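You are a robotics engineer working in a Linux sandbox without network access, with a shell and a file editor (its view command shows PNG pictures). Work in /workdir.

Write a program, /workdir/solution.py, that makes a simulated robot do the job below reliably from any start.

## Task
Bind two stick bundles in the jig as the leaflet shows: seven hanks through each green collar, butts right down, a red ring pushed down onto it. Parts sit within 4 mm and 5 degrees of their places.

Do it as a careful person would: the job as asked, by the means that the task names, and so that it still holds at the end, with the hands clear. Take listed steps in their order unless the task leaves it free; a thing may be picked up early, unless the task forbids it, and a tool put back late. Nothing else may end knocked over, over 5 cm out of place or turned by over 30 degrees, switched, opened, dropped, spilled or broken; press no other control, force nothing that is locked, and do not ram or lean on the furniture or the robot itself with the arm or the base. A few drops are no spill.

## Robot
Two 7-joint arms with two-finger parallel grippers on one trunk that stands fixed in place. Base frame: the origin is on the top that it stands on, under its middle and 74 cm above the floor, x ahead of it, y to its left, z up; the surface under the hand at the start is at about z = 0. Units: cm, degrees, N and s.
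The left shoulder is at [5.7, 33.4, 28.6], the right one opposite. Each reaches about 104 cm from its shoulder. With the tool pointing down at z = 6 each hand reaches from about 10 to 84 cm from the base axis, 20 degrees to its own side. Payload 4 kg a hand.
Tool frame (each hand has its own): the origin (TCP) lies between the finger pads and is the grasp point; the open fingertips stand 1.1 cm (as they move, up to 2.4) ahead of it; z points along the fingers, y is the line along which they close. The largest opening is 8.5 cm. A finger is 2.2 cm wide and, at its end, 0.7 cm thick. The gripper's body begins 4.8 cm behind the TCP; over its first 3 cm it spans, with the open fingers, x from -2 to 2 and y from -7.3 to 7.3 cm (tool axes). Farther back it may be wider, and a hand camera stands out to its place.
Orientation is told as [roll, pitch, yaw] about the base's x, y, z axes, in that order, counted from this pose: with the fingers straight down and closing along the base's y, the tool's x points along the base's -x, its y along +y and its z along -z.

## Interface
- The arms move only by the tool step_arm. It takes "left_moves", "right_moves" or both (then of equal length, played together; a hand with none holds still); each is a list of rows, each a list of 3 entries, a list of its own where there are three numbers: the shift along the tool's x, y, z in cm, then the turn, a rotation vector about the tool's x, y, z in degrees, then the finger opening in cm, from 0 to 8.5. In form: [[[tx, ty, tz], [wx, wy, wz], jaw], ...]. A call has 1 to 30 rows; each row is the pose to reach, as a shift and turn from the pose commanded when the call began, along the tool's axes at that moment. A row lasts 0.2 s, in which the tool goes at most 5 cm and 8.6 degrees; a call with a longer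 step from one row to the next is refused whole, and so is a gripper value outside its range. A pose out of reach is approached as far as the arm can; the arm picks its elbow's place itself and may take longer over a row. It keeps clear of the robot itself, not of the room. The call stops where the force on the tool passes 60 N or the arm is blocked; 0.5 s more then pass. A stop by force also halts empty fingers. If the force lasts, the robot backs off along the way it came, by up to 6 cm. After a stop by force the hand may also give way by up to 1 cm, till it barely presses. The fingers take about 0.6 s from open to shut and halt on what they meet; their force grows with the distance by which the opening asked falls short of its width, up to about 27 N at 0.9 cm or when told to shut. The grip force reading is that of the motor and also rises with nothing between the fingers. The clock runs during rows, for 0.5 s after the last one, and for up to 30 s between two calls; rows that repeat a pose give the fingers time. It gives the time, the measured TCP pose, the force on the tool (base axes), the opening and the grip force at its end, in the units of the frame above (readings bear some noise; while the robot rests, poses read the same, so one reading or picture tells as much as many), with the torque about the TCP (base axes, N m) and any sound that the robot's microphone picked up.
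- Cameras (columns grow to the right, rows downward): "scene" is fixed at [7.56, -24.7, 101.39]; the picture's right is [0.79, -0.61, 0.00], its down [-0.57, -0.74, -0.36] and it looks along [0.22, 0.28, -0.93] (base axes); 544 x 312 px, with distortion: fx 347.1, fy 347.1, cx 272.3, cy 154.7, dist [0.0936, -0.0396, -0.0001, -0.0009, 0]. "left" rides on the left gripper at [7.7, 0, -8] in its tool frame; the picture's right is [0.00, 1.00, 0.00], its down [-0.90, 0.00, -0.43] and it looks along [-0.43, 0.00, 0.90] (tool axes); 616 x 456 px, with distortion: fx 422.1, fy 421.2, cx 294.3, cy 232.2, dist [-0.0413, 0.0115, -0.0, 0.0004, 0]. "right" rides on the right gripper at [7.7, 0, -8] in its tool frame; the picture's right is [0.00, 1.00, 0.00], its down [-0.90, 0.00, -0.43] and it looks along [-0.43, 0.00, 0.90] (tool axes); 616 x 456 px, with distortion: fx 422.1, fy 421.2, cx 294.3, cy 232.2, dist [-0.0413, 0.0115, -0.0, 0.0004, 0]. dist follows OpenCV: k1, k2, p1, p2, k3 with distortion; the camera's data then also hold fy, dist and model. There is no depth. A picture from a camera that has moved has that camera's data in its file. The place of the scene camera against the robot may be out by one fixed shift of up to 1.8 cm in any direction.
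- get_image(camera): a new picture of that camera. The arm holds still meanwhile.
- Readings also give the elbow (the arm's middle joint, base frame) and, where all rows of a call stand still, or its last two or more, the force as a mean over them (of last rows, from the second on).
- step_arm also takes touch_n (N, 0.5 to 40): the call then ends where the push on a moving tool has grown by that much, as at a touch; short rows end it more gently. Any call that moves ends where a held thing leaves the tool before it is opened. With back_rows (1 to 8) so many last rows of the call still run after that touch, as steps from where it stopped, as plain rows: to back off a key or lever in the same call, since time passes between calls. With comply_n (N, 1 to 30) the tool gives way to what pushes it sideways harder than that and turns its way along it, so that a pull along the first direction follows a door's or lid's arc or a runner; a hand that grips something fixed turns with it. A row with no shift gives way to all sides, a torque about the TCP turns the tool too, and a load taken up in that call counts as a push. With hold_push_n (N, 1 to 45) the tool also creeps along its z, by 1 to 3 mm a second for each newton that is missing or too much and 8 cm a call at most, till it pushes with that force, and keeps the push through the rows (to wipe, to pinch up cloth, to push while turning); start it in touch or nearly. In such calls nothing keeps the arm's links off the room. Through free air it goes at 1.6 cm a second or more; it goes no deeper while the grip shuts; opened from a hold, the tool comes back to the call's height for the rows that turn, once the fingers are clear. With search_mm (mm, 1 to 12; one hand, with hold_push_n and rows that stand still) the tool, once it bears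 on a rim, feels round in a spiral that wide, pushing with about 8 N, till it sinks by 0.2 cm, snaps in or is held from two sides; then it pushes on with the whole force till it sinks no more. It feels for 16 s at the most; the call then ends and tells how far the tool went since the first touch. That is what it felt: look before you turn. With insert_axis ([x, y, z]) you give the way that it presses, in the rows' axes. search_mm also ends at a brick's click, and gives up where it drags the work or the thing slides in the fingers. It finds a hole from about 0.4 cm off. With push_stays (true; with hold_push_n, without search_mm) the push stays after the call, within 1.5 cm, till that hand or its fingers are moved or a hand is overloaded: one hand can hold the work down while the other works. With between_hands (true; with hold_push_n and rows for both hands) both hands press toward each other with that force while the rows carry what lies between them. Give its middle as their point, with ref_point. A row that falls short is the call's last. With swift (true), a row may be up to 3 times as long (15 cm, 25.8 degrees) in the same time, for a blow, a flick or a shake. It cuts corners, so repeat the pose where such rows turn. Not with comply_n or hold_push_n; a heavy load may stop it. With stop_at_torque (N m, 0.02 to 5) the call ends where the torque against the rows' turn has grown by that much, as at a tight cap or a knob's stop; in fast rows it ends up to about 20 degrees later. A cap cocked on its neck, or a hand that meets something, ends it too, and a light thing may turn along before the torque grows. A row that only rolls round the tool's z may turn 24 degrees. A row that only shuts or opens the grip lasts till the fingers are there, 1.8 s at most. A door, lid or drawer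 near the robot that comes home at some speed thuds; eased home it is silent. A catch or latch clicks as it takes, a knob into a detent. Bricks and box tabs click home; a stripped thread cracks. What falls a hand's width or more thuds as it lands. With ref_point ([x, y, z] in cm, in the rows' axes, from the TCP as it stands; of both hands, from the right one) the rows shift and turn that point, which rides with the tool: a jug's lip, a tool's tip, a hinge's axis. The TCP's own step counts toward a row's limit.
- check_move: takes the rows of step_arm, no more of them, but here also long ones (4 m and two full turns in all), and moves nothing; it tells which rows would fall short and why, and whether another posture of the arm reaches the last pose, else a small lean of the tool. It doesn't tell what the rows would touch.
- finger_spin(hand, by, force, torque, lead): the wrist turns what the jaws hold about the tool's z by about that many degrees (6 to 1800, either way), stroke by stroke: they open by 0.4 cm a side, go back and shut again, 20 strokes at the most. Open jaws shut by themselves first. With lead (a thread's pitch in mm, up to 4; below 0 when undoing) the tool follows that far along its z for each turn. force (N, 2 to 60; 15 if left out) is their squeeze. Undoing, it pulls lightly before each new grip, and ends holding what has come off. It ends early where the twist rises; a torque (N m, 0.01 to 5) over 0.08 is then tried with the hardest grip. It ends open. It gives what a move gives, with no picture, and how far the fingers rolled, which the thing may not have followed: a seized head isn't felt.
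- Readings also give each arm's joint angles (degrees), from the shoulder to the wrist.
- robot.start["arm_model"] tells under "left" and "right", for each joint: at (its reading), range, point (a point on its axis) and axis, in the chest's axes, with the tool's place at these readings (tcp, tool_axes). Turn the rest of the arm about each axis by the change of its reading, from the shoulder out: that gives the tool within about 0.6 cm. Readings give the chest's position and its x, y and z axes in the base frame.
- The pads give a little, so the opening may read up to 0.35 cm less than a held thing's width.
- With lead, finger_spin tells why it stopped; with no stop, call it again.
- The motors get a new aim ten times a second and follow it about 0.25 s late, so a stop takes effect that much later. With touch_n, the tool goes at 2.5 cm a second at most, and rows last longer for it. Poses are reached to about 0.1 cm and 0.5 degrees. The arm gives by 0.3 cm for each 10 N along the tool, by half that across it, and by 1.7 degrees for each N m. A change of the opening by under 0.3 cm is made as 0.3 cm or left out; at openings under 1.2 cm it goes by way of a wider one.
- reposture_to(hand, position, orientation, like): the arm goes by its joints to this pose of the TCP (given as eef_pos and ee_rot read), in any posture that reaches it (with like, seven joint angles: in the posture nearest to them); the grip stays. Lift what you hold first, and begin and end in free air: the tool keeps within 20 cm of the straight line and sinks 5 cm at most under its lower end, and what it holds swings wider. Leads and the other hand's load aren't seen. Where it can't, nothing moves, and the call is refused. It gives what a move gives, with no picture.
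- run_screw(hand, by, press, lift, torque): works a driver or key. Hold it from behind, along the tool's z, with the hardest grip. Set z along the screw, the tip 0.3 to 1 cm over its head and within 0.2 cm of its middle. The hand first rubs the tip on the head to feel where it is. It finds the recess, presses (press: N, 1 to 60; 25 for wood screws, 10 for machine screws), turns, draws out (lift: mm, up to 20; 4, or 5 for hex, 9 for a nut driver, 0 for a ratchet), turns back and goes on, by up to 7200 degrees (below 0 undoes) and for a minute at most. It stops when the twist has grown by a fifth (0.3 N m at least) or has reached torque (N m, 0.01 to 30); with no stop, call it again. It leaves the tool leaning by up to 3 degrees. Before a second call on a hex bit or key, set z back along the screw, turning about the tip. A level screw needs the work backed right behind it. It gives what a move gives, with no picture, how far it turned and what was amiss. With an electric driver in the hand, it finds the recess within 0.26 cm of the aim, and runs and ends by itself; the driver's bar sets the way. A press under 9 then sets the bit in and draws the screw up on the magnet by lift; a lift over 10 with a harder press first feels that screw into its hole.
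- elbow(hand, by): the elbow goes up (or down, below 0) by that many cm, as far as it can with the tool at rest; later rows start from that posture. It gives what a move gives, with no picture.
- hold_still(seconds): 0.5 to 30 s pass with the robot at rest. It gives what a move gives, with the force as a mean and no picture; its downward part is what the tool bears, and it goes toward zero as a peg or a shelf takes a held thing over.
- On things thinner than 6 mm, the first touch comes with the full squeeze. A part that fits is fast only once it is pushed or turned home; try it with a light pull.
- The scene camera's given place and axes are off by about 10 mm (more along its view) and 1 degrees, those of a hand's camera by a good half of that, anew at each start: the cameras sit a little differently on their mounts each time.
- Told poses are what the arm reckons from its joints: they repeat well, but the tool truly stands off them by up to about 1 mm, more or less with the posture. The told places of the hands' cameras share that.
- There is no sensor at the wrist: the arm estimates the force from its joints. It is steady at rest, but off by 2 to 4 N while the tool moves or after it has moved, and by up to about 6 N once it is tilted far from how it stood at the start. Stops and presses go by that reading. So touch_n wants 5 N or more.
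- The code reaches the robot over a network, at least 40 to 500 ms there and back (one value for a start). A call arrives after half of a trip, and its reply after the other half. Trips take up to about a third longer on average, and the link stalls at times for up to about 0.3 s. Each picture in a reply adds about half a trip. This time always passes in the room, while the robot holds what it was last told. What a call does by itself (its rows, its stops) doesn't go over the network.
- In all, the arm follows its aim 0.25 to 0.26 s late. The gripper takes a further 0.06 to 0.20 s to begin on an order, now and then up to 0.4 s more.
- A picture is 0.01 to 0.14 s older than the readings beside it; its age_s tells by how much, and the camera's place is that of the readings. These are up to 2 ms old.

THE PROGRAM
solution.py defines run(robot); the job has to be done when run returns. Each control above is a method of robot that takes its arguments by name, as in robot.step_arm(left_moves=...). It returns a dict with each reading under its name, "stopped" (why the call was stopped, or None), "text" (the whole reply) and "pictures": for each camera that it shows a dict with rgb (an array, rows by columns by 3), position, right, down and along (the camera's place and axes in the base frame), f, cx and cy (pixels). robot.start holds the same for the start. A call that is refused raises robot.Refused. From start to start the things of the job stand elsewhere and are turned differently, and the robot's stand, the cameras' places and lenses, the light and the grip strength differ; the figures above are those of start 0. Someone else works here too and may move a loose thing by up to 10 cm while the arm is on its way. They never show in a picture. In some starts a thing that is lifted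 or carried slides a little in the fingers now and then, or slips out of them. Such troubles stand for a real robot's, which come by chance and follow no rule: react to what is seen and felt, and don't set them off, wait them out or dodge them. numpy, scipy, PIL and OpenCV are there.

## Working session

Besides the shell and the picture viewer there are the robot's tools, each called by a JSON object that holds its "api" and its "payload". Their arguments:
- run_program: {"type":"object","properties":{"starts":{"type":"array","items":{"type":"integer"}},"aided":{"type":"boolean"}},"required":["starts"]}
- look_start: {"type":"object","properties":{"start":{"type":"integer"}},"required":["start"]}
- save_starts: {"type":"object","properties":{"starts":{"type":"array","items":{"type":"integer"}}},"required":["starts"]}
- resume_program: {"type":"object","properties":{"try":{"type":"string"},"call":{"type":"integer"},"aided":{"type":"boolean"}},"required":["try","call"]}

Start 0 reads:
clock: 0.0
left_eef_pos: [40.7, 21.47, 31.39]
left_ee_rot: [0.1, -0.1, 0.0]
left_force: [0.0, 0.0, 0.0]
left_torque: [0.0, 0.0, 0.0]
left_gripper_width: 8.52
left_finger_force: 0.1
left_joint angles: [-33.2, 20.0, -69.5, 94.8, 19.2, 78.5, 141.0]
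left_elbow: [17.0, 41.4, 68.3]
right_eef_pos: [49.79, -21.69, 29.47]
right_ee_rot: [0.0, 0.0, 0.1]
right_force: [0.0, 0.0, 0.0]
right_torque: [0.0, 0.0, 0.0]
right_gripper_width: 8.52
right_finger_force: 0.1
right_joint angles: [-18.9, 29.5, -54.2, 82.2, 23.9, 80.3, 144.4]
right_elbow: [24.9, -40.31, 65.5]
chest position: [-0.02, 0.0, 28.58]
chest axes: [[1.0, 0.0004, 0.0], [-0.0004, 1.0, 0.0], [0.0, 0.0, 1.0]]
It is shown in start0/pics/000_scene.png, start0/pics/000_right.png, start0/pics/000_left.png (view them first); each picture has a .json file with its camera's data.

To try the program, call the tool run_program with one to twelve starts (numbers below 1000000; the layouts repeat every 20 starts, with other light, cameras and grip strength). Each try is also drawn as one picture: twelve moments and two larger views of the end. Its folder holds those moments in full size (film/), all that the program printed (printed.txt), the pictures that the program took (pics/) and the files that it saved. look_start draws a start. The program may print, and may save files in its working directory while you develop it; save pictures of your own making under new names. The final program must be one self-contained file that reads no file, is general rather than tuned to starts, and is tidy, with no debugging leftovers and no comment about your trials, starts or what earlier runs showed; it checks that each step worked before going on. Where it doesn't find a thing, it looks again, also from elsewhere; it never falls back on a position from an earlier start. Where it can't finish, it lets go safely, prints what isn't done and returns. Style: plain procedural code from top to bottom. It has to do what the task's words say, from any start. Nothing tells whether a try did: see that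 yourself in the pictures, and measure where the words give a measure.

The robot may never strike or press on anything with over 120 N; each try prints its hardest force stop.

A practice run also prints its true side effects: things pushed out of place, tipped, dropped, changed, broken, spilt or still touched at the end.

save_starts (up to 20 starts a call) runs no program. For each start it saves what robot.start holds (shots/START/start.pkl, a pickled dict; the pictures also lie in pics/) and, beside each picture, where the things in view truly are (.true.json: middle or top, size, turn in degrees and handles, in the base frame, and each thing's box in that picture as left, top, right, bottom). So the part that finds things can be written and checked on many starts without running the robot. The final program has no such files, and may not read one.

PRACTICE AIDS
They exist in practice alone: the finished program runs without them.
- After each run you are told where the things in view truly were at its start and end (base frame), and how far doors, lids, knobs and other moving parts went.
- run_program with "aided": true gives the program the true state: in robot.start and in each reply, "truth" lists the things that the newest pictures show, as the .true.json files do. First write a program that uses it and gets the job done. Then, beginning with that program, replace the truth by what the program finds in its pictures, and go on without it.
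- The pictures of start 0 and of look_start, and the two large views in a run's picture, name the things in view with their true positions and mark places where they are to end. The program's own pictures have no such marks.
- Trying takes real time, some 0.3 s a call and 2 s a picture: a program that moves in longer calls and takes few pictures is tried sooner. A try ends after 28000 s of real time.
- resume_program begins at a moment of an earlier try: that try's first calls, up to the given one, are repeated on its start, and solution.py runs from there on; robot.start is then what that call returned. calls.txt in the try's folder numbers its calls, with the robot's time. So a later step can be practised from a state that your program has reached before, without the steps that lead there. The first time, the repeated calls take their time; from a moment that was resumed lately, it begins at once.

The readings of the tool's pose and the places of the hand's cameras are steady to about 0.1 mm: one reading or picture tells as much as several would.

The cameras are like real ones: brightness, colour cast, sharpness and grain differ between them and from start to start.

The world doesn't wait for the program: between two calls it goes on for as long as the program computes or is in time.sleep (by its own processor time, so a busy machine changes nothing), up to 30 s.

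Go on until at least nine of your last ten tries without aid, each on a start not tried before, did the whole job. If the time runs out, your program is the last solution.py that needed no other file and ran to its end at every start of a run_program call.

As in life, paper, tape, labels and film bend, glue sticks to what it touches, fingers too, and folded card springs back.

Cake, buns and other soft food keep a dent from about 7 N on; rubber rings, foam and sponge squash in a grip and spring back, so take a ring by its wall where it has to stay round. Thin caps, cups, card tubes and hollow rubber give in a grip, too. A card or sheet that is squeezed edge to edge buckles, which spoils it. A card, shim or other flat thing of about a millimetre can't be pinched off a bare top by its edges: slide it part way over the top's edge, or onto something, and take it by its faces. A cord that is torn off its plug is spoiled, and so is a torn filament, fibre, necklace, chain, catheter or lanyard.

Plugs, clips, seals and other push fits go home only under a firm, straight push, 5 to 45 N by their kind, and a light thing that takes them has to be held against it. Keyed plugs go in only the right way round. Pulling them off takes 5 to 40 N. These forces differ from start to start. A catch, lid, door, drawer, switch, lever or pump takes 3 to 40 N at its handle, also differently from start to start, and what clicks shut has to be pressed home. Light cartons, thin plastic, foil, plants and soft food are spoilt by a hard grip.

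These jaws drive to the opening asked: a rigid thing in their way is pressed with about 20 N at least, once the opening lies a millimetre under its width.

```bash
cd /workdir && ls -laR . | head -50 && cat start0/pics/*.json && nproc && free -g && python3 -V
```

```text
.:
total 16
drwxr-xr-x  4 agent agent 4096 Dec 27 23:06 .
drwxr-xr-x 22 root  root  4096 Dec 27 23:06 ..
drwxr-xr-x  2 agent agent 4096 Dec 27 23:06 pics
drwxr-xr-x  3 agent agent 4096 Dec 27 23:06 start0

./pics:
total 8
drwxr-xr-x 2 agent agent 4096 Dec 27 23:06 .
drwxr-xr-x 4 agent agent 4096 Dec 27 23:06 ..

./start0:
total 12
drwxr-xr-x 3 agent agent 4096 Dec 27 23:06 .
drwxr-xr-x 4 agent agent 4096 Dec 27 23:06 ..
drwxr-xr-x 2 agent agent 4096 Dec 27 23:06 pics

./start0/pics:
total 1008
drwxr-xr-x 2 agent agent   4096 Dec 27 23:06 .
drwxr-xr-x 3 agent agent   4096 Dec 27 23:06 ..
-rw-r--r-- 1 agent agent    268 Jan  1  1970 000_left.json
-rw-r--r-- 1 agent agent 331605 Jan  1  1970 000_left.png
-rw-r--r-- 1 agent agent    269 Jan  1  1970 000_right.json
-rw-r--r-- 1 agent agent 394717 Jan  1  1970 000_right.png
-rw-r--r-- 1 agent agent    273 Jan  1  1970 000_scene.json
-rw-r--r-- 1 agent agent 280166 Jan  1  1970 000_scene.png
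{"position": [33.03, 21.59, 39.38], "right": [0.0006, 1.0, 0.0017], "down": [0.9015, -0.0013, 0.4329], "along": [0.4329, 0.0013, -0.9015], "f": 422.1, "cx": 294.3, "cy": 232.2, "fy": 421.2, "dist": [-0.0413, 0.0115, -0.0, 0.0004, 0], "model": "radial", "age_s": 0.029}{"position": [42.03, -21.65, 37.51], "right": [-0.0016, 1.0, 0.0007], "down": [0.9023, 0.0011, 0.4311], "along": [0.4311, 0.0014, -0.9023], "f": 422.1, "cx": 294.3, "cy": 232.2, "fy": 421.2, "dist": [-0.0413, 0.0115, -0.0, 0.0004, 0], "model": "radial", "age_s": 0.019}{"position": [7.56, -24.7, 101.39], "right": [0.794, -0.6079, 0.0], "down": [-0.5675, -0.7412, -0.3586], "along": [0.218, 0.2847, -0.9335], "f": 347.1, "cx": 272.3, "cy": 154.7, "fy": 347.1, "dist": [0.0936, -0.0396, -0.0001, -0.0009, 0], "model": "radial", "age_s": 0.055}2
               total        used        free      shared  buff/cache   available
Mem:               3           0           3           0           0           3
Swap:              0           0           0
Python 3.13.15
```

View /workdir/start0/pics/000_scene.png

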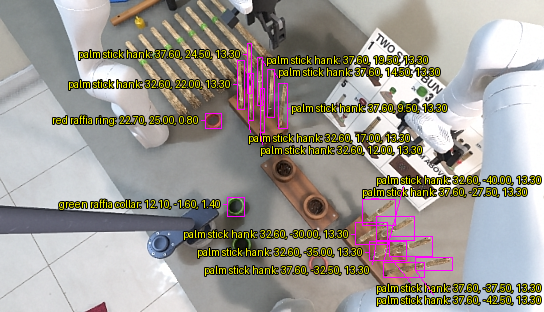

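View /workdir/start0/pics/000_right.png

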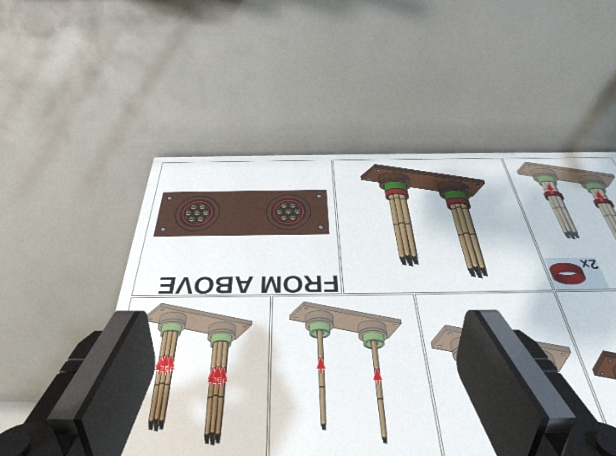

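View /workdir/start0/pics/000_left.png

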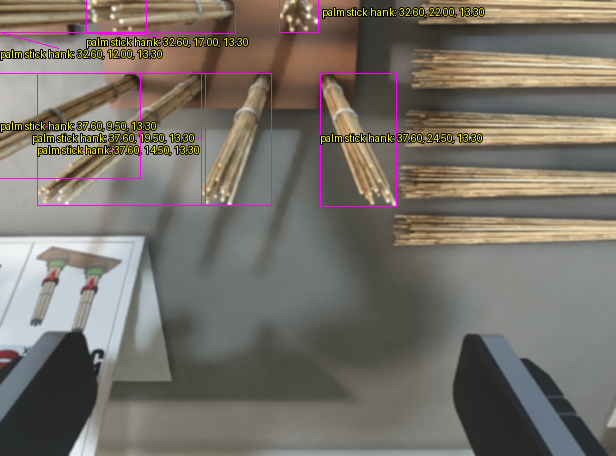

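{"api": "save_starts", "payload": {"starts": [0,1,2,3,4,5,6,7,8,9,10,11,12,13,14,15,16,17,18,19]}}

```text
shots/0: start.pkl, pics/000_scene.true.json, pics/000_right.true.json, pics/000_left.true.json
shots/1: start.pkl, pics/000_scene.true.json, pics/000_right.true.json, pics/000_left.true.json
shots/2: start.pkl, pics/000_scene.true.json, pics/000_right.true.json, pics/000_left.true.json
shots/3: start.pkl, pics/000_scene.true.json, pics/000_right.true.json, pics/000_left.true.json
shots/4: start.pkl, pics/000_scene.true.json, pics/000_right.true.json, pics/000_left.true.json
shots/5: start.pkl, pics/000_scene.true.json, pics/000_right.true.json, pics/000_left.true.json
shots/6: start.pkl, pics/000_scene.true.json, pics/000_right.true.json, pics/000_left.true.json
shots/7: start.pkl, pics/000_scene.true.json, pics/000_right.true.json, pics/000_left.true.json
shots/8: start.pkl, pics/000_scene.true.json, pics/000_right.true.json, pics/000_left.true.json
shots/9: start.pkl, pics/000_scene.true.json, pics/000_right.true.json, pics/000_left.true.json
shots/10: start.pkl, pics/000_scene.true.json, pics/000_right.true.json, pics/000_left.true.json
shots/11: start.pkl, pics/000_scene.true.json, pics/000_right.true.json, pics/000_left.true.json
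shots/12: start.pkl, pics/000_scene.true.json, pics/000_right.true.json, pics/000_left.true.json
shots/13: start.pkl, pics/000_scene.true.json, pics/000_right.true.json, pics/000_left.true.json
shots/14: start.pkl, pics/000_scene.true.json, pics/000_right.true.json, pics/000_left.true.json
shots/15: start.pkl, pics/000_scene.true.json, pics/000_right.true.json, pics/000_left.true.json
shots/16: start.pkl, pics/000_scene.true.json, pics/000_right.true.json, pics/000_left.true.json
shots/17: start.pkl, pics/000_scene.true.json, pics/000_right.true.json, pics/000_left.true.json
shots/18: start.pkl, pics/000_scene.true.json, pics/000_right.true.json, pics/000_left.true.json
shots/19: start.pkl, pics/000_scene.true.json, pics/000_right.true.json, pics/000_left.true.json
```

```bash
cd /workdir && ls -R shots/0 && python3 -c "
import json,pickle
for c in ['scene','left','right']:
    d=json.load(open(f'shots/0/pics/000_{c}.true.json'))
    print(c, type(d))
    if isinstance(d,dict):
        for k,v in d.items():
            if isinstance(v,list):
                print(k)
                for x in v: print('  ',x)
            else: print(k,v)
    else:
        for x in d: print('  ',x)
s=pickle.load(open('shots/0/start.pkl','rb'))
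for k,v in s.items():
    if k=='pictures':
        for c,p in v.items(): print(c,{a:(b if a!='rgb' else b.shape) for a,b in p.items()})
    else: print(k,repr(v))
"; pip list 2>/dev/null
```

```text
shots/0:
pics
start.pkl

shots/0/pics:
000_left.json
000_left.png
000_left.true.json
000_right.json
000_right.png
000_right.true.json
000_scene.json
000_scene.png
000_scene.true.json
scene <class 'dict'>
time_s 0.0
things
   {'name': 'palm stick hank', 'centre': [37.6, 24.5, 13.3], 'size': [1.2, 1.2, 25.0], 'yaw': -90.0, 'tilt': 3, 'foot_top_z': [0.8, 25.8], 'box': [247, 43, 251, 93]}
   {'name': 'palm stick hank', 'centre': [37.6, 19.5, 13.3], 'size': [1.2, 1.2, 25.0], 'yaw': -90.0, 'tilt': 3, 'foot_top_z': [0.8, 25.8], 'box': [257, 57, 262, 105]}
   {'name': 'palm stick hank', 'centre': [37.6, 14.5, 13.3], 'size': [1.2, 1.2, 25.0], 'yaw': -90.0, 'tilt': 3, 'foot_top_z': [0.8, 25.8], 'box': [267, 69, 274, 117]}
   {'name': 'palm stick hank', 'centre': [37.6, 9.5, 13.3], 'size': [1.2, 1.2, 25.0], 'yaw': -90.0, 'tilt': 3, 'foot_top_z': [0.8, 25.8], 'box': [278, 83, 287, 128]}
   {'name': 'palm stick hank', 'centre': [32.6, 22.0, 13.3], 'size': [1.2, 1.2, 25.0], 'yaw': -90.0, 'tilt': 3, 'foot_top_z': [0.8, 25.8], 'box': [237, 60, 244, 109]}
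   {'name': 'palm stick hank', 'centre': [32.6, 17.0, 13.3], 'size': [1.2, 1.2, 25.0], 'yaw': -90.0, 'tilt': 3, 'foot_top_z': [0.8, 25.8], 'box': [248, 73, 253, 120]}
   {'name': 'palm stick hank', 'centre': [32.6, 12.0, 13.3], 'size': [1.2, 1.2, 25.0], 'yaw': -90.0, 'tilt': 3, 'foot_top_z': [0.8, 25.8], 'box': [260, 88, 264, 132]}
   {'name': 'green raffia collar', 'centre': [12.1, -1.6, 1.4], 'size': [4.7, 4.7, 2.8], 'yaw': 6.0, 'tilt': 0, 'foot_top_z': [0.0, 2.8], 'box': [227, 197, 244, 216]}
   {'name': 'red raffia ring', 'centre': [22.7, 25.0, 0.8], 'size': [4.7, 4.7, 1.6], 'yaw': -13.0, 'tilt': 0, 'foot_top_z': [0.0, 1.6], 'box': [205, 113, 221, 128]}
   {'name': 'palm stick hank', 'centre': [37.6, -27.5, 13.3], 'size': [1.2, 1.2, 25.0], 'yaw': -90.0, 'tilt': 3, 'foot_top_z': [0.8, 25.8], 'box': [362, 199, 395, 225]}
   {'name': 'palm stick hank', 'centre': [37.6, -32.5, 13.3], 'size': [1.2, 1.2, 25.0], 'yaw': -90.0, 'tilt': 3, 'foot_top_z': [0.8, 25.8], 'box': [376, 216, 414, 240]}
   {'name': 'palm stick hank', 'centre': [37.6, -37.5, 13.3], 'size': [1.2, 1.2, 25.0], 'yaw': -90.0, 'tilt': 3, 'foot_top_z': [0.8, 25.8], 'box': [389, 236, 432, 256]}
   {'name': 'palm stick hank', 'centre': [37.6, -42.5, 13.3], 'size': [1.2, 1.2, 25.0], 'yaw': -90.0, 'tilt': 3, 'foot_top_z': [0.8, 25.8], 'box': [415, 257, 452, 270]}
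   {'name': 'palm stick hank', 'centre': [32.6, -30.0, 13.3], 'size': [1.2, 1.2, 25.0], 'yaw': -90.0, 'tilt': 3, 'foot_top_z': [0.8, 25.8], 'box': [355, 222, 387, 244]}
   {'name': 'palm stick hank', 'centre': [32.6, -35.0, 13.3], 'size': [1.2, 1.2, 25.0], 'yaw': -90.0, 'tilt': 3, 'foot_top_z': [0.8, 25.8], 'box': [369, 241, 406, 260]}
   {'name': 'palm stick hank', 'centre': [32.6, -40.0, 13.3], 'size': [1.2, 1.2, 25.0], 'yaw': -90.0, 'tilt': 3, 'foot_top_z': [0.8, 25.8], 'box': [383, 262, 424, 277]}
left <class 'dict'>
time_s 0.0
things
   {'name': 'palm stick hank', 'centre': [37.6, 24.5, 13.3], 'size': [1.2, 1.2, 25.0], 'yaw': -90.0, 'tilt': 3, 'foot_top_z': [0.8, 25.8], 'box': [320, 73, 396, 206]}
   {'name': 'palm stick hank', 'centre': [37.6, 19.5, 13.3], 'size': [1.2, 1.2, 25.0], 'yaw': -90.0, 'tilt': 3, 'foot_top_z': [0.8, 25.8], 'box': [201, 73, 271, 205]}
   {'name': 'palm stick hank', 'centre': [37.6, 14.5, 13.3], 'size': [1.2, 1.2, 25.0], 'yaw': -90.0, 'tilt': 3, 'foot_top_z': [0.8, 25.8], 'box': [37, 73, 205, 205]}
   {'name': 'palm stick hank', 'centre': [37.6, 9.5, 13.3], 'size': [1.2, 1.2, 25.0], 'yaw': -90.0, 'tilt': 3, 'foot_top_z': [0.8, 25.8], 'box': [-32, 73, 140, 178]}
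   {'name': 'palm stick hank', 'centre': [32.6, 22.0, 13.3], 'size': [1.2, 1.2, 25.0], 'yaw': -90.0, 'tilt': 3, 'foot_top_z': [0.8, 25.8], 'box': [279, -7, 318, 32]}
   {'name': 'palm stick hank', 'centre': [32.6, 17.0, 13.3], 'size': [1.2, 1.2, 25.0], 'yaw': -90.0, 'tilt': 3, 'foot_top_z': [0.8, 25.8], 'box': [86, -8, 235, 33]}
   {'name': 'palm stick hank', 'centre': [32.6, 12.0, 13.3], 'size': [1.2, 1.2, 25.0], 'yaw': -90.0, 'tilt': 3, 'foot_top_z': [0.8, 25.8], 'box': [-30, -8, 146, 32]}
   {'name': 'green raffia collar', 'centre': [12.1, -1.6, 1.4], 'size': [4.7, 4.7, 2.8], 'yaw': 6.0, 'tilt': 0, 'foot_top_z': [0.0, 2.8]}
   {'name': 'red raffia ring', 'centre': [22.7, 25.0, 0.8], 'size': [4.7, 4.7, 1.6], 'yaw': -13.0, 'tilt': 0, 'foot_top_z': [0.0, 1.6]}
   {'name': 'palm stick hank', 'centre': [37.6, -27.5, 13.3], 'size': [1.2, 1.2, 25.0], 'yaw': -90.0, 'tilt': 3, 'foot_top_z': [0.8, 25.8]}
   {'name': 'palm stick hank', 'centre': [37.6, -32.5, 13.3], 'size': [1.2, 1.2, 25.0], 'yaw': -90.0, 'tilt': 3, 'foot_top_z': [0.8, 25.8]}
   {'name': 'palm stick hank', 'centre': [37.6, -37.5, 13.3], 'size': [1.2, 1.2, 25.0], 'yaw': -90.0, 'tilt': 3, 'foot_top_z': [0.8, 25.8]}
   {'name': 'palm stick hank', 'centre': [37.6, -42.5, 13.3], 'size': [1.2, 1.2, 25.0], 'yaw': -90.0, 'tilt': 3, 'foot_top_z': [0.8, 25.8]}
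   {'name': 'palm stick hank', 'centre': [32.6, -30.0, 13.3], 'size': [1.2, 1.2, 25.0], 'yaw': -90.0, 'tilt': 3, 'foot_top_z': [0.8, 25.8]}
   {'name': 'palm stick hank', 'centre': [32.6, -35.0, 13.3], 'size': [1.2, 1.2, 25.0], 'yaw': -90.0, 'tilt': 3, 'foot_top_z': [0.8, 25.8]}
   {'name': 'palm stick hank', 'centre': [32.6, -40.0, 13.3], 'size': [1.2, 1.2, 25.0], 'yaw': -90.0, 'tilt': 3, 'foot_top_z': [0.8, 25.8]}
right <class 'dict'>
time_s 0.0
things
   {'name': 'palm stick hank', 'centre': [37.6, 24.5, 13.3], 'size': [1.2, 1.2, 25.0], 'yaw': -90.0, 'tilt': 3, 'foot_top_z': [0.8, 25.8]}
   {'name': 'palm stick hank', 'centre': [37.6, 19.5, 13.3], 'size': [1.2, 1.2, 25.0], 'yaw': -90.0, 'tilt': 3, 'foot_top_z': [0.8, 25.8]}
   {'name': 'palm stick hank', 'centre': [37.6, 14.5, 13.3], 'size': [1.2, 1.2, 25.0], 'yaw': -90.0, 'tilt': 3, 'foot_top_z': [0.8, 25.8]}
   {'name': 'palm stick hank', 'centre': [37.6, 9.5, 13.3], 'size': [1.2, 1.2, 25.0], 'yaw': -90.0, 'tilt': 3, 'foot_top_z': [0.8, 25.8]}
   {'name': 'palm stick hank', 'centre': [32.6, 22.0, 13.3], 'size': [1.2, 1.2, 25.0], 'yaw': -90.0, 'tilt': 3, 'foot_top_z': [0.8, 25.8]}
   {'name': 'palm stick hank', 'centre': [32.6, 17.0, 13.3], 'size': [1.2, 1.2, 25.0], 'yaw': -90.0, 'tilt': 3, 'foot_top_z': [0.8, 25.8]}
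   {'name': 'palm stick hank', 'centre': [32.6, 12.0, 13.3], 'size': [1.2, 1.2, 25.0], 'yaw': -90.0, 'tilt': 3, 'foot_top_z': [0.8, 25.8]}
   {'name': 'green raffia collar', 'centre': [12.1, -1.6, 1.4], 'size': [4.7, 4.7, 2.8], 'yaw': 6.0, 'tilt': 0, 'foot_top_z': [0.0, 2.8]}
   {'name': 'red raffia ring', 'centre': [22.7, 25.0, 0.8], 'size': [4.7, 4.7, 1.6], 'yaw': -13.0, 'tilt': 0, 'foot_top_z': [0.0, 1.6]}
   {'name': 'palm stick hank', 'centre': [37.6, -27.5, 13.3], 'size': [1.2, 1.2, 25.0], 'yaw': -90.0, 'tilt': 3, 'foot_top_z': [0.8, 25.8]}
   {'name': 'palm stick hank', 'centre': [37.6, -32.5, 13.3], 'size': [1.2, 1.2, 25.0], 'yaw': -90.0, 'tilt': 3, 'foot_top_z': [0.8, 25.8]}
   {'name': 'palm stick hank', 'centre': [37.6, -37.5, 13.3], 'size': [1.2, 1.2, 25.0], 'yaw': -90.0, 'tilt': 3, 'foot_top_z': [0.8, 25.8]}
   {'name': 'palm stick hank', 'centre': [37.6, -42.5, 13.3], 'size': [1.2, 1.2, 25.0], 'yaw': -90.0, 'tilt': 3, 'foot_top_z': [0.8, 25.8]}
   {'name': 'palm stick hank', 'centre': [32.6, -30.0, 13.3], 'size': [1.2, 1.2, 25.0], 'yaw': -90.0, 'tilt': 3, 'foot_top_z': [0.8, 25.8]}
   {'name': 'palm stick hank', 'centre': [32.6, -35.0, 13.3], 'size': [1.2, 1.2, 25.0], 'yaw': -90.0, 'tilt': 3, 'foot_top_z': [0.8, 25.8]}
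   {'name': 'palm stick hank', 'centre': [32.6, -40.0, 13.3], 'size': [1.2, 1.2, 25.0], 'yaw': -90.0, 'tilt': 3, 'foot_top_z': [0.8, 25.8]}
stopped None
text 'clock: 0.0\nleft_eef_pos: [40.7, 21.47, 31.39]\nleft_ee_rot: [0.1, -0.1, 0.0]\nleft_force: [0.0, 0.0, 0.0]\nleft_torque: [0.0, 0.0, 0.0]\nleft_gripper_width: 8.52\nleft_finger_force: 0.1\nleft_joint angles: [-33.2, 20.0, -69.5, 94.8, 19.2, 78.5, 141.0]\nleft_elbow: [17.0, 41.4, 68.3]\nright_eef_pos: [49.79, -21.69, 29.47]\nright_ee_rot: [0.0, 0.0, 0.1]\nright_force: [0.0, 0.0, 0.0]\nright_torque: [0.0, 0.0, 0.0]\nright_gripper_width: 8.52\nright_finger_force: 0.1\nright_joint angles: [-18.9, 29.5, -54.2, 82.2, 23.9, 80.3, 144.4]\nright_elbow: [24.9, -40.31, 65.5]\nchest position: [-0.02, 0.0, 28.58]\nchest axes: [[1.0, 0.0004, 0.0], [-0.0004, 1.0, 0.0], [0.0, 0.0, 1.0]]'
clock 0.0
left_eef_pos [40.7, 21.47, 31.39]
left_ee_rot [0.1, -0.1, 0.0]
left_force [0.0, 0.0, 0.0]
left_torque [0.0, 0.0, 0.0]
left_gripper_width 8.52
left_finger_force 0.1
left_joint angles [-33.2, 20.0, -69.5, 94.8, 19.2, 78.5, 141.0]
left_elbow [17.0, 41.4, 68.3]
right_eef_pos [49.79, -21.69, 29.47]
right_ee_rot [0.0, 0.0, 0.1]
right_force [0.0, 0.0, 0.0]
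right_torque [0.0, 0.0, 0.0]
right_gripper_width 8.52
right_finger_force 0.1
right_joint angles [-18.9, 29.5, -54.2, 82.2, 23.9, 80.3, 144.4]
right_elbow [24.9, -40.31, 65.5]
chest position [-0.02, 0.0, 28.58]
chest axes [[1.0, 0.0004, 0.0], [-0.0004, 1.0, 0.0], [0.0, 0.0, 1.0]]
scene {'position': array([  7.56, -24.7 , 101.39]), 'right': array([ 0.794 , -0.6079,  0.    ]), 'down': array([-0.5675, -0.7412, -0.3586]), 'along': array([ 0.218 ,  0.2847, -0.9335]), 'f': 347.1, 'cx': 272.3, 'cy': 154.7, 'fy': 347.1, 'dist': array([ 0.0936, -0.0396, -0.0001, -0.0009,  0.    ]), 'model': 'radial', 'age_s': 0.055, 'rgb': (312, 544, 3)}
right {'position': array([ 42.03, -21.65,  37.51]), 'right': array([-1.6e-03,  1.0e+00,  7.0e-04]), 'down': array([0.9023, 0.0011, 0.4311]), 'along': array([ 0.4311,  0.0014, -0.9023]), 'f': 422.1, 'cx': 294.3, 'cy': 232.2, 'fy': 421.2, 'dist': array([-0.0413,  0.0115, -0.    ,  0.0004,  0.    ]), 'model': 'radial', 'age_s': 0.019, 'rgb': (456, 616, 3)}
left {'position': array([33.03, 21.59, 39.38]), 'right': array([6.0e-04, 1.0e+00, 1.7e-03]), 'down': array([ 0.9015, -0.0013,  0.4329]), 'along': array([ 0.4329,  0.0013, -0.9015]), 'f': 422.1, 'cx': 294.3, 'cy': 232.2, 'fy': 421.2, 'dist': array([-0.0413,  0.0115, -0.    ,  0.0004,  0.    ]), 'model': 'radial', 'age_s': 0.029, 'rgb': (456, 616, 3)}
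arm_model {'left': {'at': [-33.17, 19.98, -69.48, 94.75, 19.19, 78.55, 140.99], 'range': [[-175.0, 175.0], [-126.0, 126.0], [-175.0, 175.0], [2.0, 145.0], [-175.0, 175.0], [-117.0, 117.0], [-175.0, 175.0]], 'point': [[6.0, 33.0, -12.83], [5.71, 33.45, 0.0], [11.37, 37.92, 19.78], [17.04, 41.35, 39.75], [32.57, 28.0, 35.84], [40.63, 21.45, 33.76], [40.66, 21.45, 17.01]], 'axis': [[0.0, 0.0, -1.0], [-0.5471, 0.8371, 0.0], [0.286, 0.1869, 0.9398], [0.545, 0.775, -0.32], [0.7618, -0.6171, -0.1972], [0.6299, 0.7767, 0.0025], [0.0026, 0.001, -1.0]], 'slides': [False, False, False, False, False, False, False], 'tcp': [40.7, 21.47, 2.81], 'tool_axes': [[-1.0, 0.0005, -0.0026], [0.0005, 1.0, 0.001], [0.0026, 0.001, -1.0]]}, 'right': {'at': [-18.87, 29.52, -54.17, 82.22, 23.92, 80.3, 144.39], 'range': [[-175.0, 175.0], [-126.0, 126.0], [-175.0, 175.0], [2.0, 145.0], [-175.0, 175.0], [-117.0, 117.0], [-175.0, 175.0]], 'point': [[6.0, -33.0, -12.83], [5.83, -33.51, 0.0], [15.43, -37.46, 18.31], [24.93, -40.32, 36.87], [41.31, -27.83, 33.63], [49.78, -21.72, 31.85], [49.78, -21.71, 15.1]], 'axis': [[0.0, 0.0, 1.0], [0.3234, 0.9463, 0.0], [-0.4663, 0.1594, -0.8702], [-0.4782, 0.7821, 0.3995], [-0.8005, -0.5753, 0.168], [-0.5836, 0.812, -0.0003], [-0.0006, -0.0001, 1.0]], 'slides': [False, False, False, False, False, False, False], 'tcp': [49.79, -21.7, 0.9], 'tool_axes': [[-1.0, -0.0017, -0.0006], [-0.0017, 1.0, 0.0001], [0.0006, 0.0001, -1.0]]}}
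```

```bash
cd /workdir && mkdir -p scratch && cat > scratch/mont.py <<'E'
import pickle, numpy as np, cv2
for cam,cols,n in (('scene',3,9),('left',3,6),('right',3,6)):
    ims=[]
    for s in range(20):
        d=pickle.load(open(f'shots/{s}/start.pkl','rb'))
        im=d['pictures'][cam]['rgb'][:,:,::-1].copy()
        cv2.putText(im,f'{s} {im.shape}',(5,20),0,0.6,(0,255,255),2)
        if cam=='scene': im=cv2.resize(im,(544,312))
        else: im=cv2.resize(im,(616,456))
        ims.append(im)
    for k in range(0,20,n):
        g=ims[k:k+n]
        while len(g)%cols: g.append(np.zeros_like(ims[0]))
        cv2.imwrite(f'scratch/m_{cam}_{k}.png',np.vstack([np.hstack(g[i:i+cols]) for i in range(0,len(g),cols)]))
d=pickle.load(open(f'shots/0/start.pkl','rb'))
cv2.imwrite('scratch/s0.png',cv2.resize(d['pictures']['scene']['rgb'][:,:,::-1],None,fx=3,fy=3,interpolation=cv2.INTER_CUBIC))
E
python3 scratch/mont.py; python3 - <<'E'
import json,pickle
for s in range(20):
    d=json.load(open(f'/workdir/shots/{s}/pics/000_scene.true.json'))
    st=pickle.load(open(f'/workdir/shots/{s}/start.pkl','rb'))
    print(s, st['left_eef_pos'],st['right_eef_pos'], st['chest position'], [ (c,p['rgb'].shape,p['f']) for c,p in st['pictures'].items()], st['pictures']['scene']['position'])
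    H=[t for t in d['things'] if 'hank' in t['name']]
    print('   hanks',len(H),[tuple(t['centre'][:2]) for t in H], set((t['tilt'],tuple(t['size']),tuple(t['foot_top_z'])) for t in H))
    for t in d['things']:
        if 'hank' not in t['name']: print('   ',t)
E
```

```text
0 [40.7, 21.47, 31.39] [49.79, -21.69, 29.47] [-0.02, 0.0, 28.58] [('scene', (312, 544, 3), 347.1), ('right', (456, 616, 3), 422.1), ('left', (456, 616, 3), 422.1)] [  7.56 -24.7  101.39]
   hanks 14 [(37.6, 24.5), (37.6, 19.5), (37.6, 14.5), (37.6, 9.5), (32.6, 22.0), (32.6, 17.0), (32.6, 12.0), (37.6, -27.5), (37.6, -32.5), (37.6, -37.5), (37.6, -42.5), (32.6, -30.0), (32.6, -35.0), (32.6, -40.0)] {(3, (1.2, 1.2, 25.0), (0.8, 25.8))}
    {'name': 'green raffia collar', 'centre': [12.1, -1.6, 1.4], 'size': [4.7, 4.7, 2.8], 'yaw': 6.0, 'tilt': 0, 'foot_top_z': [0.0, 2.8], 'box': [227, 197, 244, 216]}
    {'name': 'red raffia ring', 'centre': [22.7, 25.0, 0.8], 'size': [4.7, 4.7, 1.6], 'yaw': -13.0, 'tilt': 0, 'foot_top_z': [0.0, 1.6], 'box': [205, 113, 221, 128]}
1 [36.83, 27.49, 36.05] [37.49, -3.43, 38.93] [0.0, 0.01, 28.57] [('scene', (312, 544, 3), 387.1), ('right', (456, 616, 3), 422.1), ('left', (456, 616, 3), 422.1)] [ 2.0000e-02 -6.4800e+00  1.0086e+02]
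   hanks 14 [(42.6, 34.5), (42.6, 29.5), (42.6, 24.5), (42.6, 19.5), (37.6, 32.0), (37.6, 27.0), (37.6, 22.0), (42.6, -17.5), (42.6, -22.5), (42.6, -27.5), (42.6, -32.5), (37.6, -20.0), (37.6, -25.0), (37.6, -30.0)] {(3, (1.2, 1.2, 25.0), (0.8, 25.8))}
    {'name': 'green raffia collar', 'centre': [20.1, 14.8, 1.4], 'size': [4.7, 4.7, 2.8], 'yaw': 90.0, 'tilt': 0, 'foot_top_z': [0.0, 2.8], 'box': [201, 198, 221, 218]}
    {'name': 'red raffia ring', 'centre': [22.8, 25.9, 0.8], 'size': [4.7, 4.7, 1.6], 'yaw': -108.0, 'tilt': 0, 'foot_top_z': [0.0, 1.6], 'box': [165, 180, 184, 199]}
2 [43.73, 44.82, 38.38] [37.2, -5.7, 32.91] [-0.0, 0.01, 28.59] [('scene', (312, 544, 3), 414.9), ('right', (456, 616, 3), 422.1), ('left', (456, 616, 3), 422.1)] [ -8.15   0.18 141.16]
   hanks 14 [(42.6, 34.5), (42.6, 29.5), (42.6, 24.5), (42.6, 19.5), (37.6, 32.0), (37.6, 27.0), (37.6, 22.0), (42.6, -17.5), (42.6, -22.5), (42.6, -27.5), (42.6, -32.5), (37.6, -20.0), (37.6, -25.0), (37.6, -30.0)] {(3, (1.2, 1.2, 25.0), (0.8, 25.8))}
    {'name': 'green raffia collar', 'centre': [19.1, 17.2, 1.4], 'size': [4.7, 4.7, 2.8], 'yaw': -4.0, 'tilt': 0, 'foot_top_z': [0.0, 2.8], 'box': [220, 160, 235, 176]}
    {'name': 'red raffia ring', 'centre': [17.0, 32.1, 0.8], 'size': [4.7, 4.7, 1.6], 'yaw': 118.0, 'tilt': 0, 'foot_top_z': [0.0, 1.6], 'box': [176, 167, 191, 181]}
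3 [39.94, 22.84, 34.39] [44.16, -12.88, 33.01] [-0.01, -0.01, 28.58] [('scene', (312, 544, 3), 295.3), ('right', (456, 616, 3), 422.1), ('left', (456, 616, 3), 422.1)] [  0.47  -6.96 104.48]
   hanks 14 [(42.6, 34.5), (42.6, 29.5), (42.6, 24.5), (42.6, 19.5), (37.6, 32.0), (37.6, 27.0), (37.6, 22.0), (42.6, -17.5), (42.6, -22.5), (42.6, -27.5), (42.6, -32.5), (37.6, -20.0), (37.6, -25.0), (37.6, -30.0)] {(3, (1.2, 1.2, 25.0), (0.8, 25.8))}
    {'name': 'green raffia collar', 'centre': [21.2, -0.3, 1.4], 'size': [4.7, 4.7, 2.8], 'yaw': -89.0, 'tilt': 0, 'foot_top_z': [0.0, 2.8], 'box': [258, 167, 272, 181]}
    {'name': 'red raffia ring', 'centre': [12.2, 15.9, 0.8], 'size': [4.7, 4.7, 1.6], 'yaw': 55.0, 'tilt': 0, 'foot_top_z': [0.0, 1.6], 'box': [208, 181, 222, 195]}
4 [39.77, 23.01, 30.64] [36.19, -10.29, 38.29] [0.01, 0.03, 28.59] [('scene', (312, 544, 3), 386.4), ('right', (456, 616, 3), 422.1), ('left', (456, 616, 3), 422.1)] [ 7.48 66.52 64.01]
   hanks 14 [(42.6, 29.5), (42.6, 24.5), (42.6, 19.5), (42.6, 14.5), (37.6, 27.0), (37.6, 22.0), (37.6, 17.0), (42.6, -22.5), (42.6, -27.5), (42.6, -32.5), (42.6, -37.5), (37.6, -25.0), (37.6, -30.0), (37.6, -35.0)] {(3, (1.2, 1.2, 25.0), (0.8, 25.8))}
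    {'name': 'red raffia ring', 'centre': [29.2, 21.1, 0.8], 'size': [4.7, 4.7, 1.6], 'yaw': -65.0, 'tilt': 0, 'foot_top_z': [0.0, 1.6], 'box': [282, 249, 306, 273]}
    {'name': 'green raffia collar', 'centre': [19.9, -18.2, 1.4], 'size': [4.7, 4.7, 2.8], 'yaw': -95.0, 'tilt': 0, 'foot_top_z': [0.0, 2.8], 'box': [384, 160, 400, 179]}
5 [44.41, 31.36, 31.95] [37.13, -5.95, 30.77] [-0.01, -0.0, 28.58] [('scene', (312, 544, 3), 414.9), ('right', (456, 616, 3), 422.1), ('left', (456, 616, 3), 422.1)] [-24.06  13.13 130.93]
   hanks 14 [(37.6, 34.5), (37.6, 29.5), (37.6, 24.5), (37.6, 19.5), (32.6, 32.0), (32.6, 27.0), (32.6, 22.0), (37.6, -17.5), (37.6, -22.5), (37.6, -27.5), (37.6, -32.5), (32.6, -20.0), (32.6, -25.0), (32.6, -30.0)] {(3, (1.2, 1.2, 25.0), (0.8, 25.8))}
    {'name': 'green raffia collar', 'centre': [17.8, 16.8, 1.4], 'size': [4.7, 4.7, 2.8], 'yaw': -32.0, 'tilt': 0, 'foot_top_z': [0.0, 2.8], 'box': [238, 183, 253, 200]}
    {'name': 'red raffia ring', 'centre': [18.1, 27.1, 0.8], 'size': [4.7, 4.7, 1.6], 'yaw': -165.0, 'tilt': 0, 'foot_top_z': [0.0, 1.6], 'box': [206, 187, 221, 203]}
6 [50.64, 44.98, 33.06] [37.57, -2.67, 33.72] [-0.01, -0.0, 28.58] [('scene', (312, 544, 3), 349.5), ('right', (456, 616, 3), 422.1), ('left', (456, 616, 3), 422.1)] [ -9.71   4.19 112.63]
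   hanks 14 [(32.6, 34.5), (32.6, 29.5), (32.6, 24.5), (32.6, 19.5), (27.6, 32.0), (27.6, 27.0), (27.6, 22.0), (32.6, -17.5), (32.6, -22.5), (32.6, -27.5), (32.6, -32.5), (27.6, -20.0), (27.6, -25.0), (27.6, -30.0)] {(3, (1.2, 1.2, 25.0), (0.8, 25.8))}
    {'name': 'green raffia collar', 'centre': [17.4, 18.7, 1.4], 'size': [4.7, 4.7, 2.8], 'yaw': 165.0, 'tilt': 0, 'foot_top_z': [0.0, 2.8], 'box': [206, 143, 222, 159]}
    {'name': 'red raffia ring', 'centre': [6.2, 17.5, 0.8], 'size': [4.7, 4.7, 1.6], 'yaw': -172.0, 'tilt': 0, 'foot_top_z': [0.0, 1.6], 'box': [215, 176, 231, 191]}
7 [32.83, 18.39, 38.53] [49.6, -22.27, 29.09] [-0.01, 0.0, 28.57] [('scene', (312, 544, 3), 392.8), ('right', (456, 616, 3), 422.1), ('left', (456, 616, 3), 422.1)] [  4.73 -26.14 102.95]
   hanks 14 [(42.6, 24.5), (42.6, 19.5), (42.6, 14.5), (42.6, 9.5), (37.6, 22.0), (37.6, 17.0), (37.6, 12.0), (42.6, -27.5), (42.6, -32.5), (42.6, -37.5), (42.6, -42.5), (37.6, -30.0), (37.6, -35.0), (37.6, -40.0)] {(3, (1.2, 1.2, 25.0), (0.8, 25.8))}
    {'name': 'green raffia collar', 'centre': [20.5, -1.5, 1.4], 'size': [4.7, 4.7, 2.8], 'yaw': -37.0, 'tilt': 0, 'foot_top_z': [0.0, 2.8], 'box': [234, 176, 253, 196]}
    {'name': 'red raffia ring', 'centre': [21.9, 22.2, 0.8], 'size': [4.7, 4.7, 1.6], 'yaw': 3.0, 'tilt': 0, 'foot_top_z': [0.0, 1.6], 'box': [174, 120, 193, 138]}
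8 [40.96, 20.75, 29.6] [40.88, -20.97, 36.6] [0.01, -0.01, 28.58] [('scene', (312, 544, 3), 303.6), ('right', (456, 616, 3), 422.1), ('left', (456, 616, 3), 422.1)] [ 13.19   2.18 103.58]
   hanks 14 [(42.6, 24.5), (42.6, 19.5), (42.6, 14.5), (42.6, 9.5), (37.6, 22.0), (37.6, 17.0), (37.6, 12.0), (42.6, -27.5), (42.6, -32.5), (42.6, -37.5), (42.6, -42.5), (37.6, -30.0), (37.6, -35.0), (37.6, -40.0)] {(3, (1.2, 1.2, 25.0), (0.8, 25.8))}
    {'name': 'green raffia collar', 'centre': [18.3, -5.9, 1.4], 'size': [4.7, 4.7, 2.8], 'yaw': -144.0, 'tilt': 0, 'foot_top_z': [0.0, 2.8], 'box': [281, 168, 296, 183]}
    {'name': 'red raffia ring', 'centre': [28.1, 18.2, 0.8], 'size': [4.7, 4.7, 1.6], 'yaw': -38.0, 'tilt': 0, 'foot_top_z': [0.0, 1.6], 'box': [203, 174, 218, 189]}
9 [39.58, 53.36, 36.33] [37.51, 2.72, 29.71] [0.0, -0.0, 28.57] [('scene', (312, 544, 3), 361.3), ('right', (456, 616, 3), 422.1), ('left', (456, 616, 3), 422.1)] [-14.09 -27.56  86.86]
   hanks 14 [(42.6, 44.5), (42.6, 39.5), (42.6, 34.5), (42.6, 29.5), (37.6, 42.0), (37.6, 37.0), (37.6, 32.0), (42.6, -7.5), (42.6, -12.5), (42.6, -17.5), (42.6, -22.5), (37.6, -10.0), (37.6, -15.0), (37.6, -20.0)] {(3, (1.2, 1.2, 25.0), (0.8, 25.8))}
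    {'name': 'green raffia collar', 'centre': [20.7, 14.5, 1.4], 'size': [4.7, 4.7, 2.8], 'yaw': 12.0, 'tilt': 0, 'foot_top_z': [0.0, 2.8], 'box': [240, 214, 259, 235]}
    {'name': 'red raffia ring', 'centre': [26.3, 38.0, 0.8], 'size': [4.7, 4.7, 1.6], 'yaw': 51.0, 'tilt': 0, 'foot_top_z': [0.0, 1.6], 'box': [205, 162, 221, 176]}
10 [43.69, 32.39, 34.3] [45.2, -8.37, 29.78] [-0.01, 0.0, 28.6] [('scene', (312, 544, 3), 414.9), ('right', (456, 616, 3), 422.1), ('left', (456, 616, 3), 422.1)] [ -2.73  28.75 133.62]
   hanks 14 [(42.6, 34.5), (42.6, 29.5), (42.6, 24.5), (42.6, 19.5), (37.6, 32.0), (37.6, 27.0), (37.6, 22.0), (42.6, -17.5), (42.6, -22.5), (42.6, -27.5), (42.6, -32.5), (37.6, -20.0), (37.6, -25.0), (37.6, -30.0)] {(3, (1.2, 1.2, 25.0), (0.8, 25.8))}
    {'name': 'green raffia collar', 'centre': [27.4, 16.4, 1.4], 'size': [4.7, 4.7, 2.8], 'yaw': 4.0, 'tilt': 0, 'foot_top_z': [0.0, 2.8], 'box': [232, 192, 247, 209]}
    {'name': 'red raffia ring', 'centre': [24.8, 33.3, 0.8], 'size': [4.7, 4.7, 1.6], 'yaw': 91.0, 'tilt': 0, 'foot_top_z': [0.0, 1.6], 'box': [194, 233, 210, 249]}
11 [52.59, 36.34, 28.97] [44.79, -10.09, 31.87] [-0.01, 0.0, 28.57] [('scene', (312, 544, 3), 414.9), ('right', (456, 616, 3), 422.1), ('left', (456, 616, 3), 422.1)] [ -18.14 -155.35   51.31]
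   hanks 14 [(42.6, 34.5), (42.6, 29.5), (42.6, 24.5), (42.6, 19.5), (37.6, 32.0), (37.6, 27.0), (37.6, 22.0), (42.6, -17.5), (42.6, -22.5), (42.6, -27.5), (42.6, -32.5), (37.6, -20.0), (37.6, -25.0), (37.6, -30.0)] {(3, (1.2, 1.2, 25.0), (0.8, 25.8))}
    {'name': 'green raffia collar', 'centre': [25.9, 19.6, 1.4], 'size': [4.7, 4.7, 2.8], 'yaw': 148.0, 'tilt': 0, 'foot_top_z': [0.0, 2.8], 'box': [256, 176, 267, 184]}
    {'name': 'green raffia collar', 'centre': [24.1, -19.8, 1.4], 'size': [4.7, 4.7, 2.8], 'yaw': -145.0, 'tilt': 0, 'foot_top_z': [0.0, 2.8], 'box': [277, 202, 291, 213]}
12 [49.82, 21.72, 30.32] [35.14, -13.44, 37.49] [-0.01, 0.0, 28.56] [('scene', (312, 544, 3), 355.8), ('right', (456, 616, 3), 422.1), ('left', (456, 616, 3), 422.1)] [ -2.1   -2.45 100.64]
   hanks 14 [(37.6, 29.5), (37.6, 24.5), (37.6, 19.5), (37.6, 14.5), (32.6, 27.0), (32.6, 22.0), (32.6, 17.0), (37.6, -22.5), (37.6, -27.5), (37.6, -32.5), (37.6, -37.5), (32.6, -25.0), (32.6, -30.0), (32.6, -35.0)] {(3, (1.2, 1.2, 25.0), (0.8, 25.8))}
    {'name': 'green raffia collar', 'centre': [18.8, 5.8, 1.4], 'size': [4.7, 4.7, 2.8], 'yaw': -14.0, 'tilt': 0, 'foot_top_z': [0.0, 2.8], 'box': [237, 190, 255, 208]}
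    {'name': 'red raffia ring', 'centre': [23.2, 16.0, 0.8], 'size': [4.7, 4.7, 1.6], 'yaw': 104.0, 'tilt': 0, 'foot_top_z': [0.0, 1.6], 'box': [204, 172, 221, 190]}
13 [41.6, 19.42, 35.19] [34.94, -13.99, 38.15] [0.0, -0.01, 28.56] [('scene', (312, 544, 3), 256.8), ('right', (456, 616, 3), 422.1), ('left', (456, 616, 3), 422.1)] [ -1.46  10.42 103.52]
   hanks 14 [(42.6, 24.5), (42.6, 19.5), (42.6, 14.5), (42.6, 9.5), (37.6, 22.0), (37.6, 17.0), (37.6, 12.0), (42.6, -27.5), (42.6, -32.5), (42.6, -37.5), (42.6, -42.5), (37.6, -30.0), (37.6, -35.0), (37.6, -40.0)] {(3, (1.2, 1.2, 25.0), (0.8, 25.8))}
    {'name': 'green raffia collar', 'centre': [14.8, -3.5, 1.4], 'size': [4.7, 4.7, 2.8], 'yaw': -100.0, 'tilt': 0, 'foot_top_z': [0.0, 2.8], 'box': [276, 183, 289, 196]}
    {'name': 'red raffia ring', 'centre': [13.7, 17.3, 0.8], 'size': [4.7, 4.7, 1.6], 'yaw': 157.0, 'tilt': 0, 'foot_top_z': [0.0, 1.6], 'box': [230, 211, 244, 224]}
14 [41.26, 35.4, 36.81] [37.57, -1.23, 31.93] [0.0, 0.01, 28.58] [('scene', (312, 544, 3), 414.9), ('right', (456, 616, 3), 422.1), ('left', (456, 616, 3), 422.1)] [-30.18  66.66 107.83]
   hanks 14 [(42.6, 34.5), (42.6, 29.5), (42.6, 24.5), (42.6, 19.5), (37.6, 32.0), (37.6, 27.0), (37.6, 22.0), (42.6, -17.5), (42.6, -22.5), (42.6, -27.5), (42.6, -32.5), (37.6, -20.0), (37.6, -25.0), (37.6, -30.0)] {(3, (1.2, 1.2, 25.0), (0.8, 25.8))}
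    {'name': 'green raffia collar', 'centre': [14.1, 10.4, 1.4], 'size': [4.7, 4.7, 2.8], 'yaw': 4.0, 'tilt': 0, 'foot_top_z': [0.0, 2.8], 'box': [279, 220, 295, 238]}
    {'name': 'red raffia ring', 'centre': [20.1, 29.0, 0.8], 'size': [4.7, 4.7, 1.6], 'yaw': -149.0, 'tilt': 0, 'foot_top_z': [0.0, 1.6], 'box': [219, 250, 232, 267]}
15 [42.29, 18.04, 34.44] [42.36, -17.91, 29.72] [-0.02, 0.01, 28.56] [('scene', (312, 544, 3), 267.3), ('right', (456, 616, 3), 422.1), ('left', (456, 616, 3), 422.1)] [  5.03  14.33 102.91]
   hanks 14 [(42.6, 24.5), (42.6, 19.5), (42.6, 14.5), (42.6, 9.5), (37.6, 22.0), (37.6, 17.0), (37.6, 12.0), (42.6, -27.5), (42.6, -32.5), (42.6, -37.5), (42.6, -42.5), (37.6, -30.0), (37.6, -35.0), (37.6, -40.0)] {(3, (1.2, 1.2, 25.0), (0.8, 25.8))}
    {'name': 'green raffia collar', 'centre': [21.8, -5.6, 1.4], 'size': [4.7, 4.7, 2.8], 'yaw': 129.0, 'tilt': 0, 'foot_top_z': [0.0, 2.8], 'box': [278, 165, 291, 178]}
    {'name': 'red raffia ring', 'centre': [18.8, 11.7, 0.8], 'size': [4.7, 4.7, 1.6], 'yaw': -30.0, 'tilt': 0, 'foot_top_z': [0.0, 1.6], 'box': [246, 198, 260, 212]}
16 [44.12, 13.07, 31.8] [35.2, -13.18, 37.09] [-0.0, 0.01, 28.59] [('scene', (312, 544, 3), 266.5), ('right', (456, 616, 3), 422.1), ('left', (456, 616, 3), 422.1)] [ 2.47 11.61 99.39]
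   hanks 14 [(42.6, 24.5), (42.6, 19.5), (42.6, 14.5), (42.6, 9.5), (37.6, 22.0), (37.6, 17.0), (37.6, 12.0), (42.6, -27.5), (42.6, -32.5), (42.6, -37.5), (42.6, -42.5), (37.6, -30.0), (37.6, -35.0), (37.6, -40.0)] {(3, (1.2, 1.2, 25.0), (0.8, 25.8))}
    {'name': 'green raffia collar', 'centre': [25.8, 8.9, 1.4], 'size': [4.7, 4.7, 2.8], 'yaw': -56.0, 'tilt': 0, 'foot_top_z': [0.0, 2.8], 'box': [232, 179, 246, 193]}
    {'name': 'red raffia ring', 'centre': [20.2, 19.3, 0.8], 'size': [4.7, 4.7, 1.6], 'yaw': -44.0, 'tilt': 0, 'foot_top_z': [0.0, 1.6], 'box': [213, 208, 227, 222]}
17 [44.36, 58.28, 32.02] [37.63, 0.51, 34.72] [-0.02, 0.01, 28.6] [('scene', (312, 544, 3), 370.2), ('right', (456, 616, 3), 422.1), ('left', (456, 616, 3), 422.1)] [ -2.94  19.73 105.36]
   hanks 14 [(42.6, 44.5), (42.6, 39.5), (42.6, 34.5), (42.6, 29.5), (37.6, 42.0), (37.6, 37.0), (37.6, 32.0), (42.6, -7.5), (42.6, -12.5), (42.6, -17.5), (42.6, -22.5), (37.6, -10.0), (37.6, -15.0), (37.6, -20.0)] {(3, (1.2, 1.2, 25.0), (0.8, 25.8))}
    {'name': 'green raffia collar', 'centre': [23.4, 9.0, 1.4], 'size': [4.7, 4.7, 2.8], 'yaw': -109.0, 'tilt': 0, 'foot_top_z': [0.0, 2.8], 'box': [262, 157, 279, 175]}
    {'name': 'red raffia ring', 'centre': [25.4, 28.6, 0.8], 'size': [4.7, 4.7, 1.6], 'yaw': -130.0, 'tilt': 0, 'foot_top_z': [0.0, 1.6], 'box': [195, 177, 213, 194]}
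18 [49.15, 52.91, 29.6] [37.6, 1.24, 33.69] [-0.0, 0.0, 28.57] [('scene', (312, 544, 3), 414.9), ('right', (456, 616, 3), 422.1), ('left', (456, 616, 3), 422.1)] [ -6.94  -2.43 135.56]
   hanks 14 [(42.6, 44.5), (42.6, 39.5), (42.6, 34.5), (42.6, 29.5), (37.6, 42.0), (37.6, 37.0), (37.6, 32.0), (42.6, -7.5), (42.6, -12.5), (42.6, -17.5), (42.6, -22.5), (37.6, -10.0), (37.6, -15.0), (37.6, -20.0)] {(3, (1.2, 1.2, 25.0), (0.8, 25.8))}
    {'name': 'green raffia collar', 'centre': [23.3, 23.9, 1.4], 'size': [4.7, 4.7, 2.8], 'yaw': 73.0, 'tilt': 0, 'foot_top_z': [0.0, 2.8], 'box': [209, 181, 224, 197]}
    {'name': 'red raffia ring', 'centre': [27.1, 32.1, 0.8], 'size': [4.7, 4.7, 1.6], 'yaw': 15.0, 'tilt': 0, 'foot_top_z': [0.0, 1.6], 'box': [188, 168, 203, 182]}
19 [35.53, 29.21, 37.95] [37.34, -4.36, 29.24] [-0.0, -0.0, 28.59] [('scene', (312, 544, 3), 346.8), ('right', (456, 616, 3), 422.1), ('left', (456, 616, 3), 422.1)] [ -9.17  10.05 100.64]
   hanks 14 [(42.6, 34.5), (42.6, 29.5), (42.6, 24.5), (42.6, 19.5), (37.6, 32.0), (37.6, 27.0), (37.6, 22.0), (42.6, -17.5), (42.6, -22.5), (42.6, -27.5), (42.6, -32.5), (37.6, -20.0), (37.6, -25.0), (37.6, -30.0)] {(3, (1.2, 1.2, 25.0), (0.8, 25.8))}
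    {'name': 'green raffia collar', 'centre': [24.4, 16.9, 1.4], 'size': [4.7, 4.7, 2.8], 'yaw': 82.0, 'tilt': 0, 'foot_top_z': [0.0, 2.8], 'box': [228, 157, 245, 175]}
    {'name': 'red raffia ring', 'centre': [16.8, 24.3, 0.8], 'size': [4.7, 4.7, 1.6], 'yaw': -130.0, 'tilt': 0, 'foot_top_z': [0.0, 1.6], 'box': [204, 185, 221, 203]}
```

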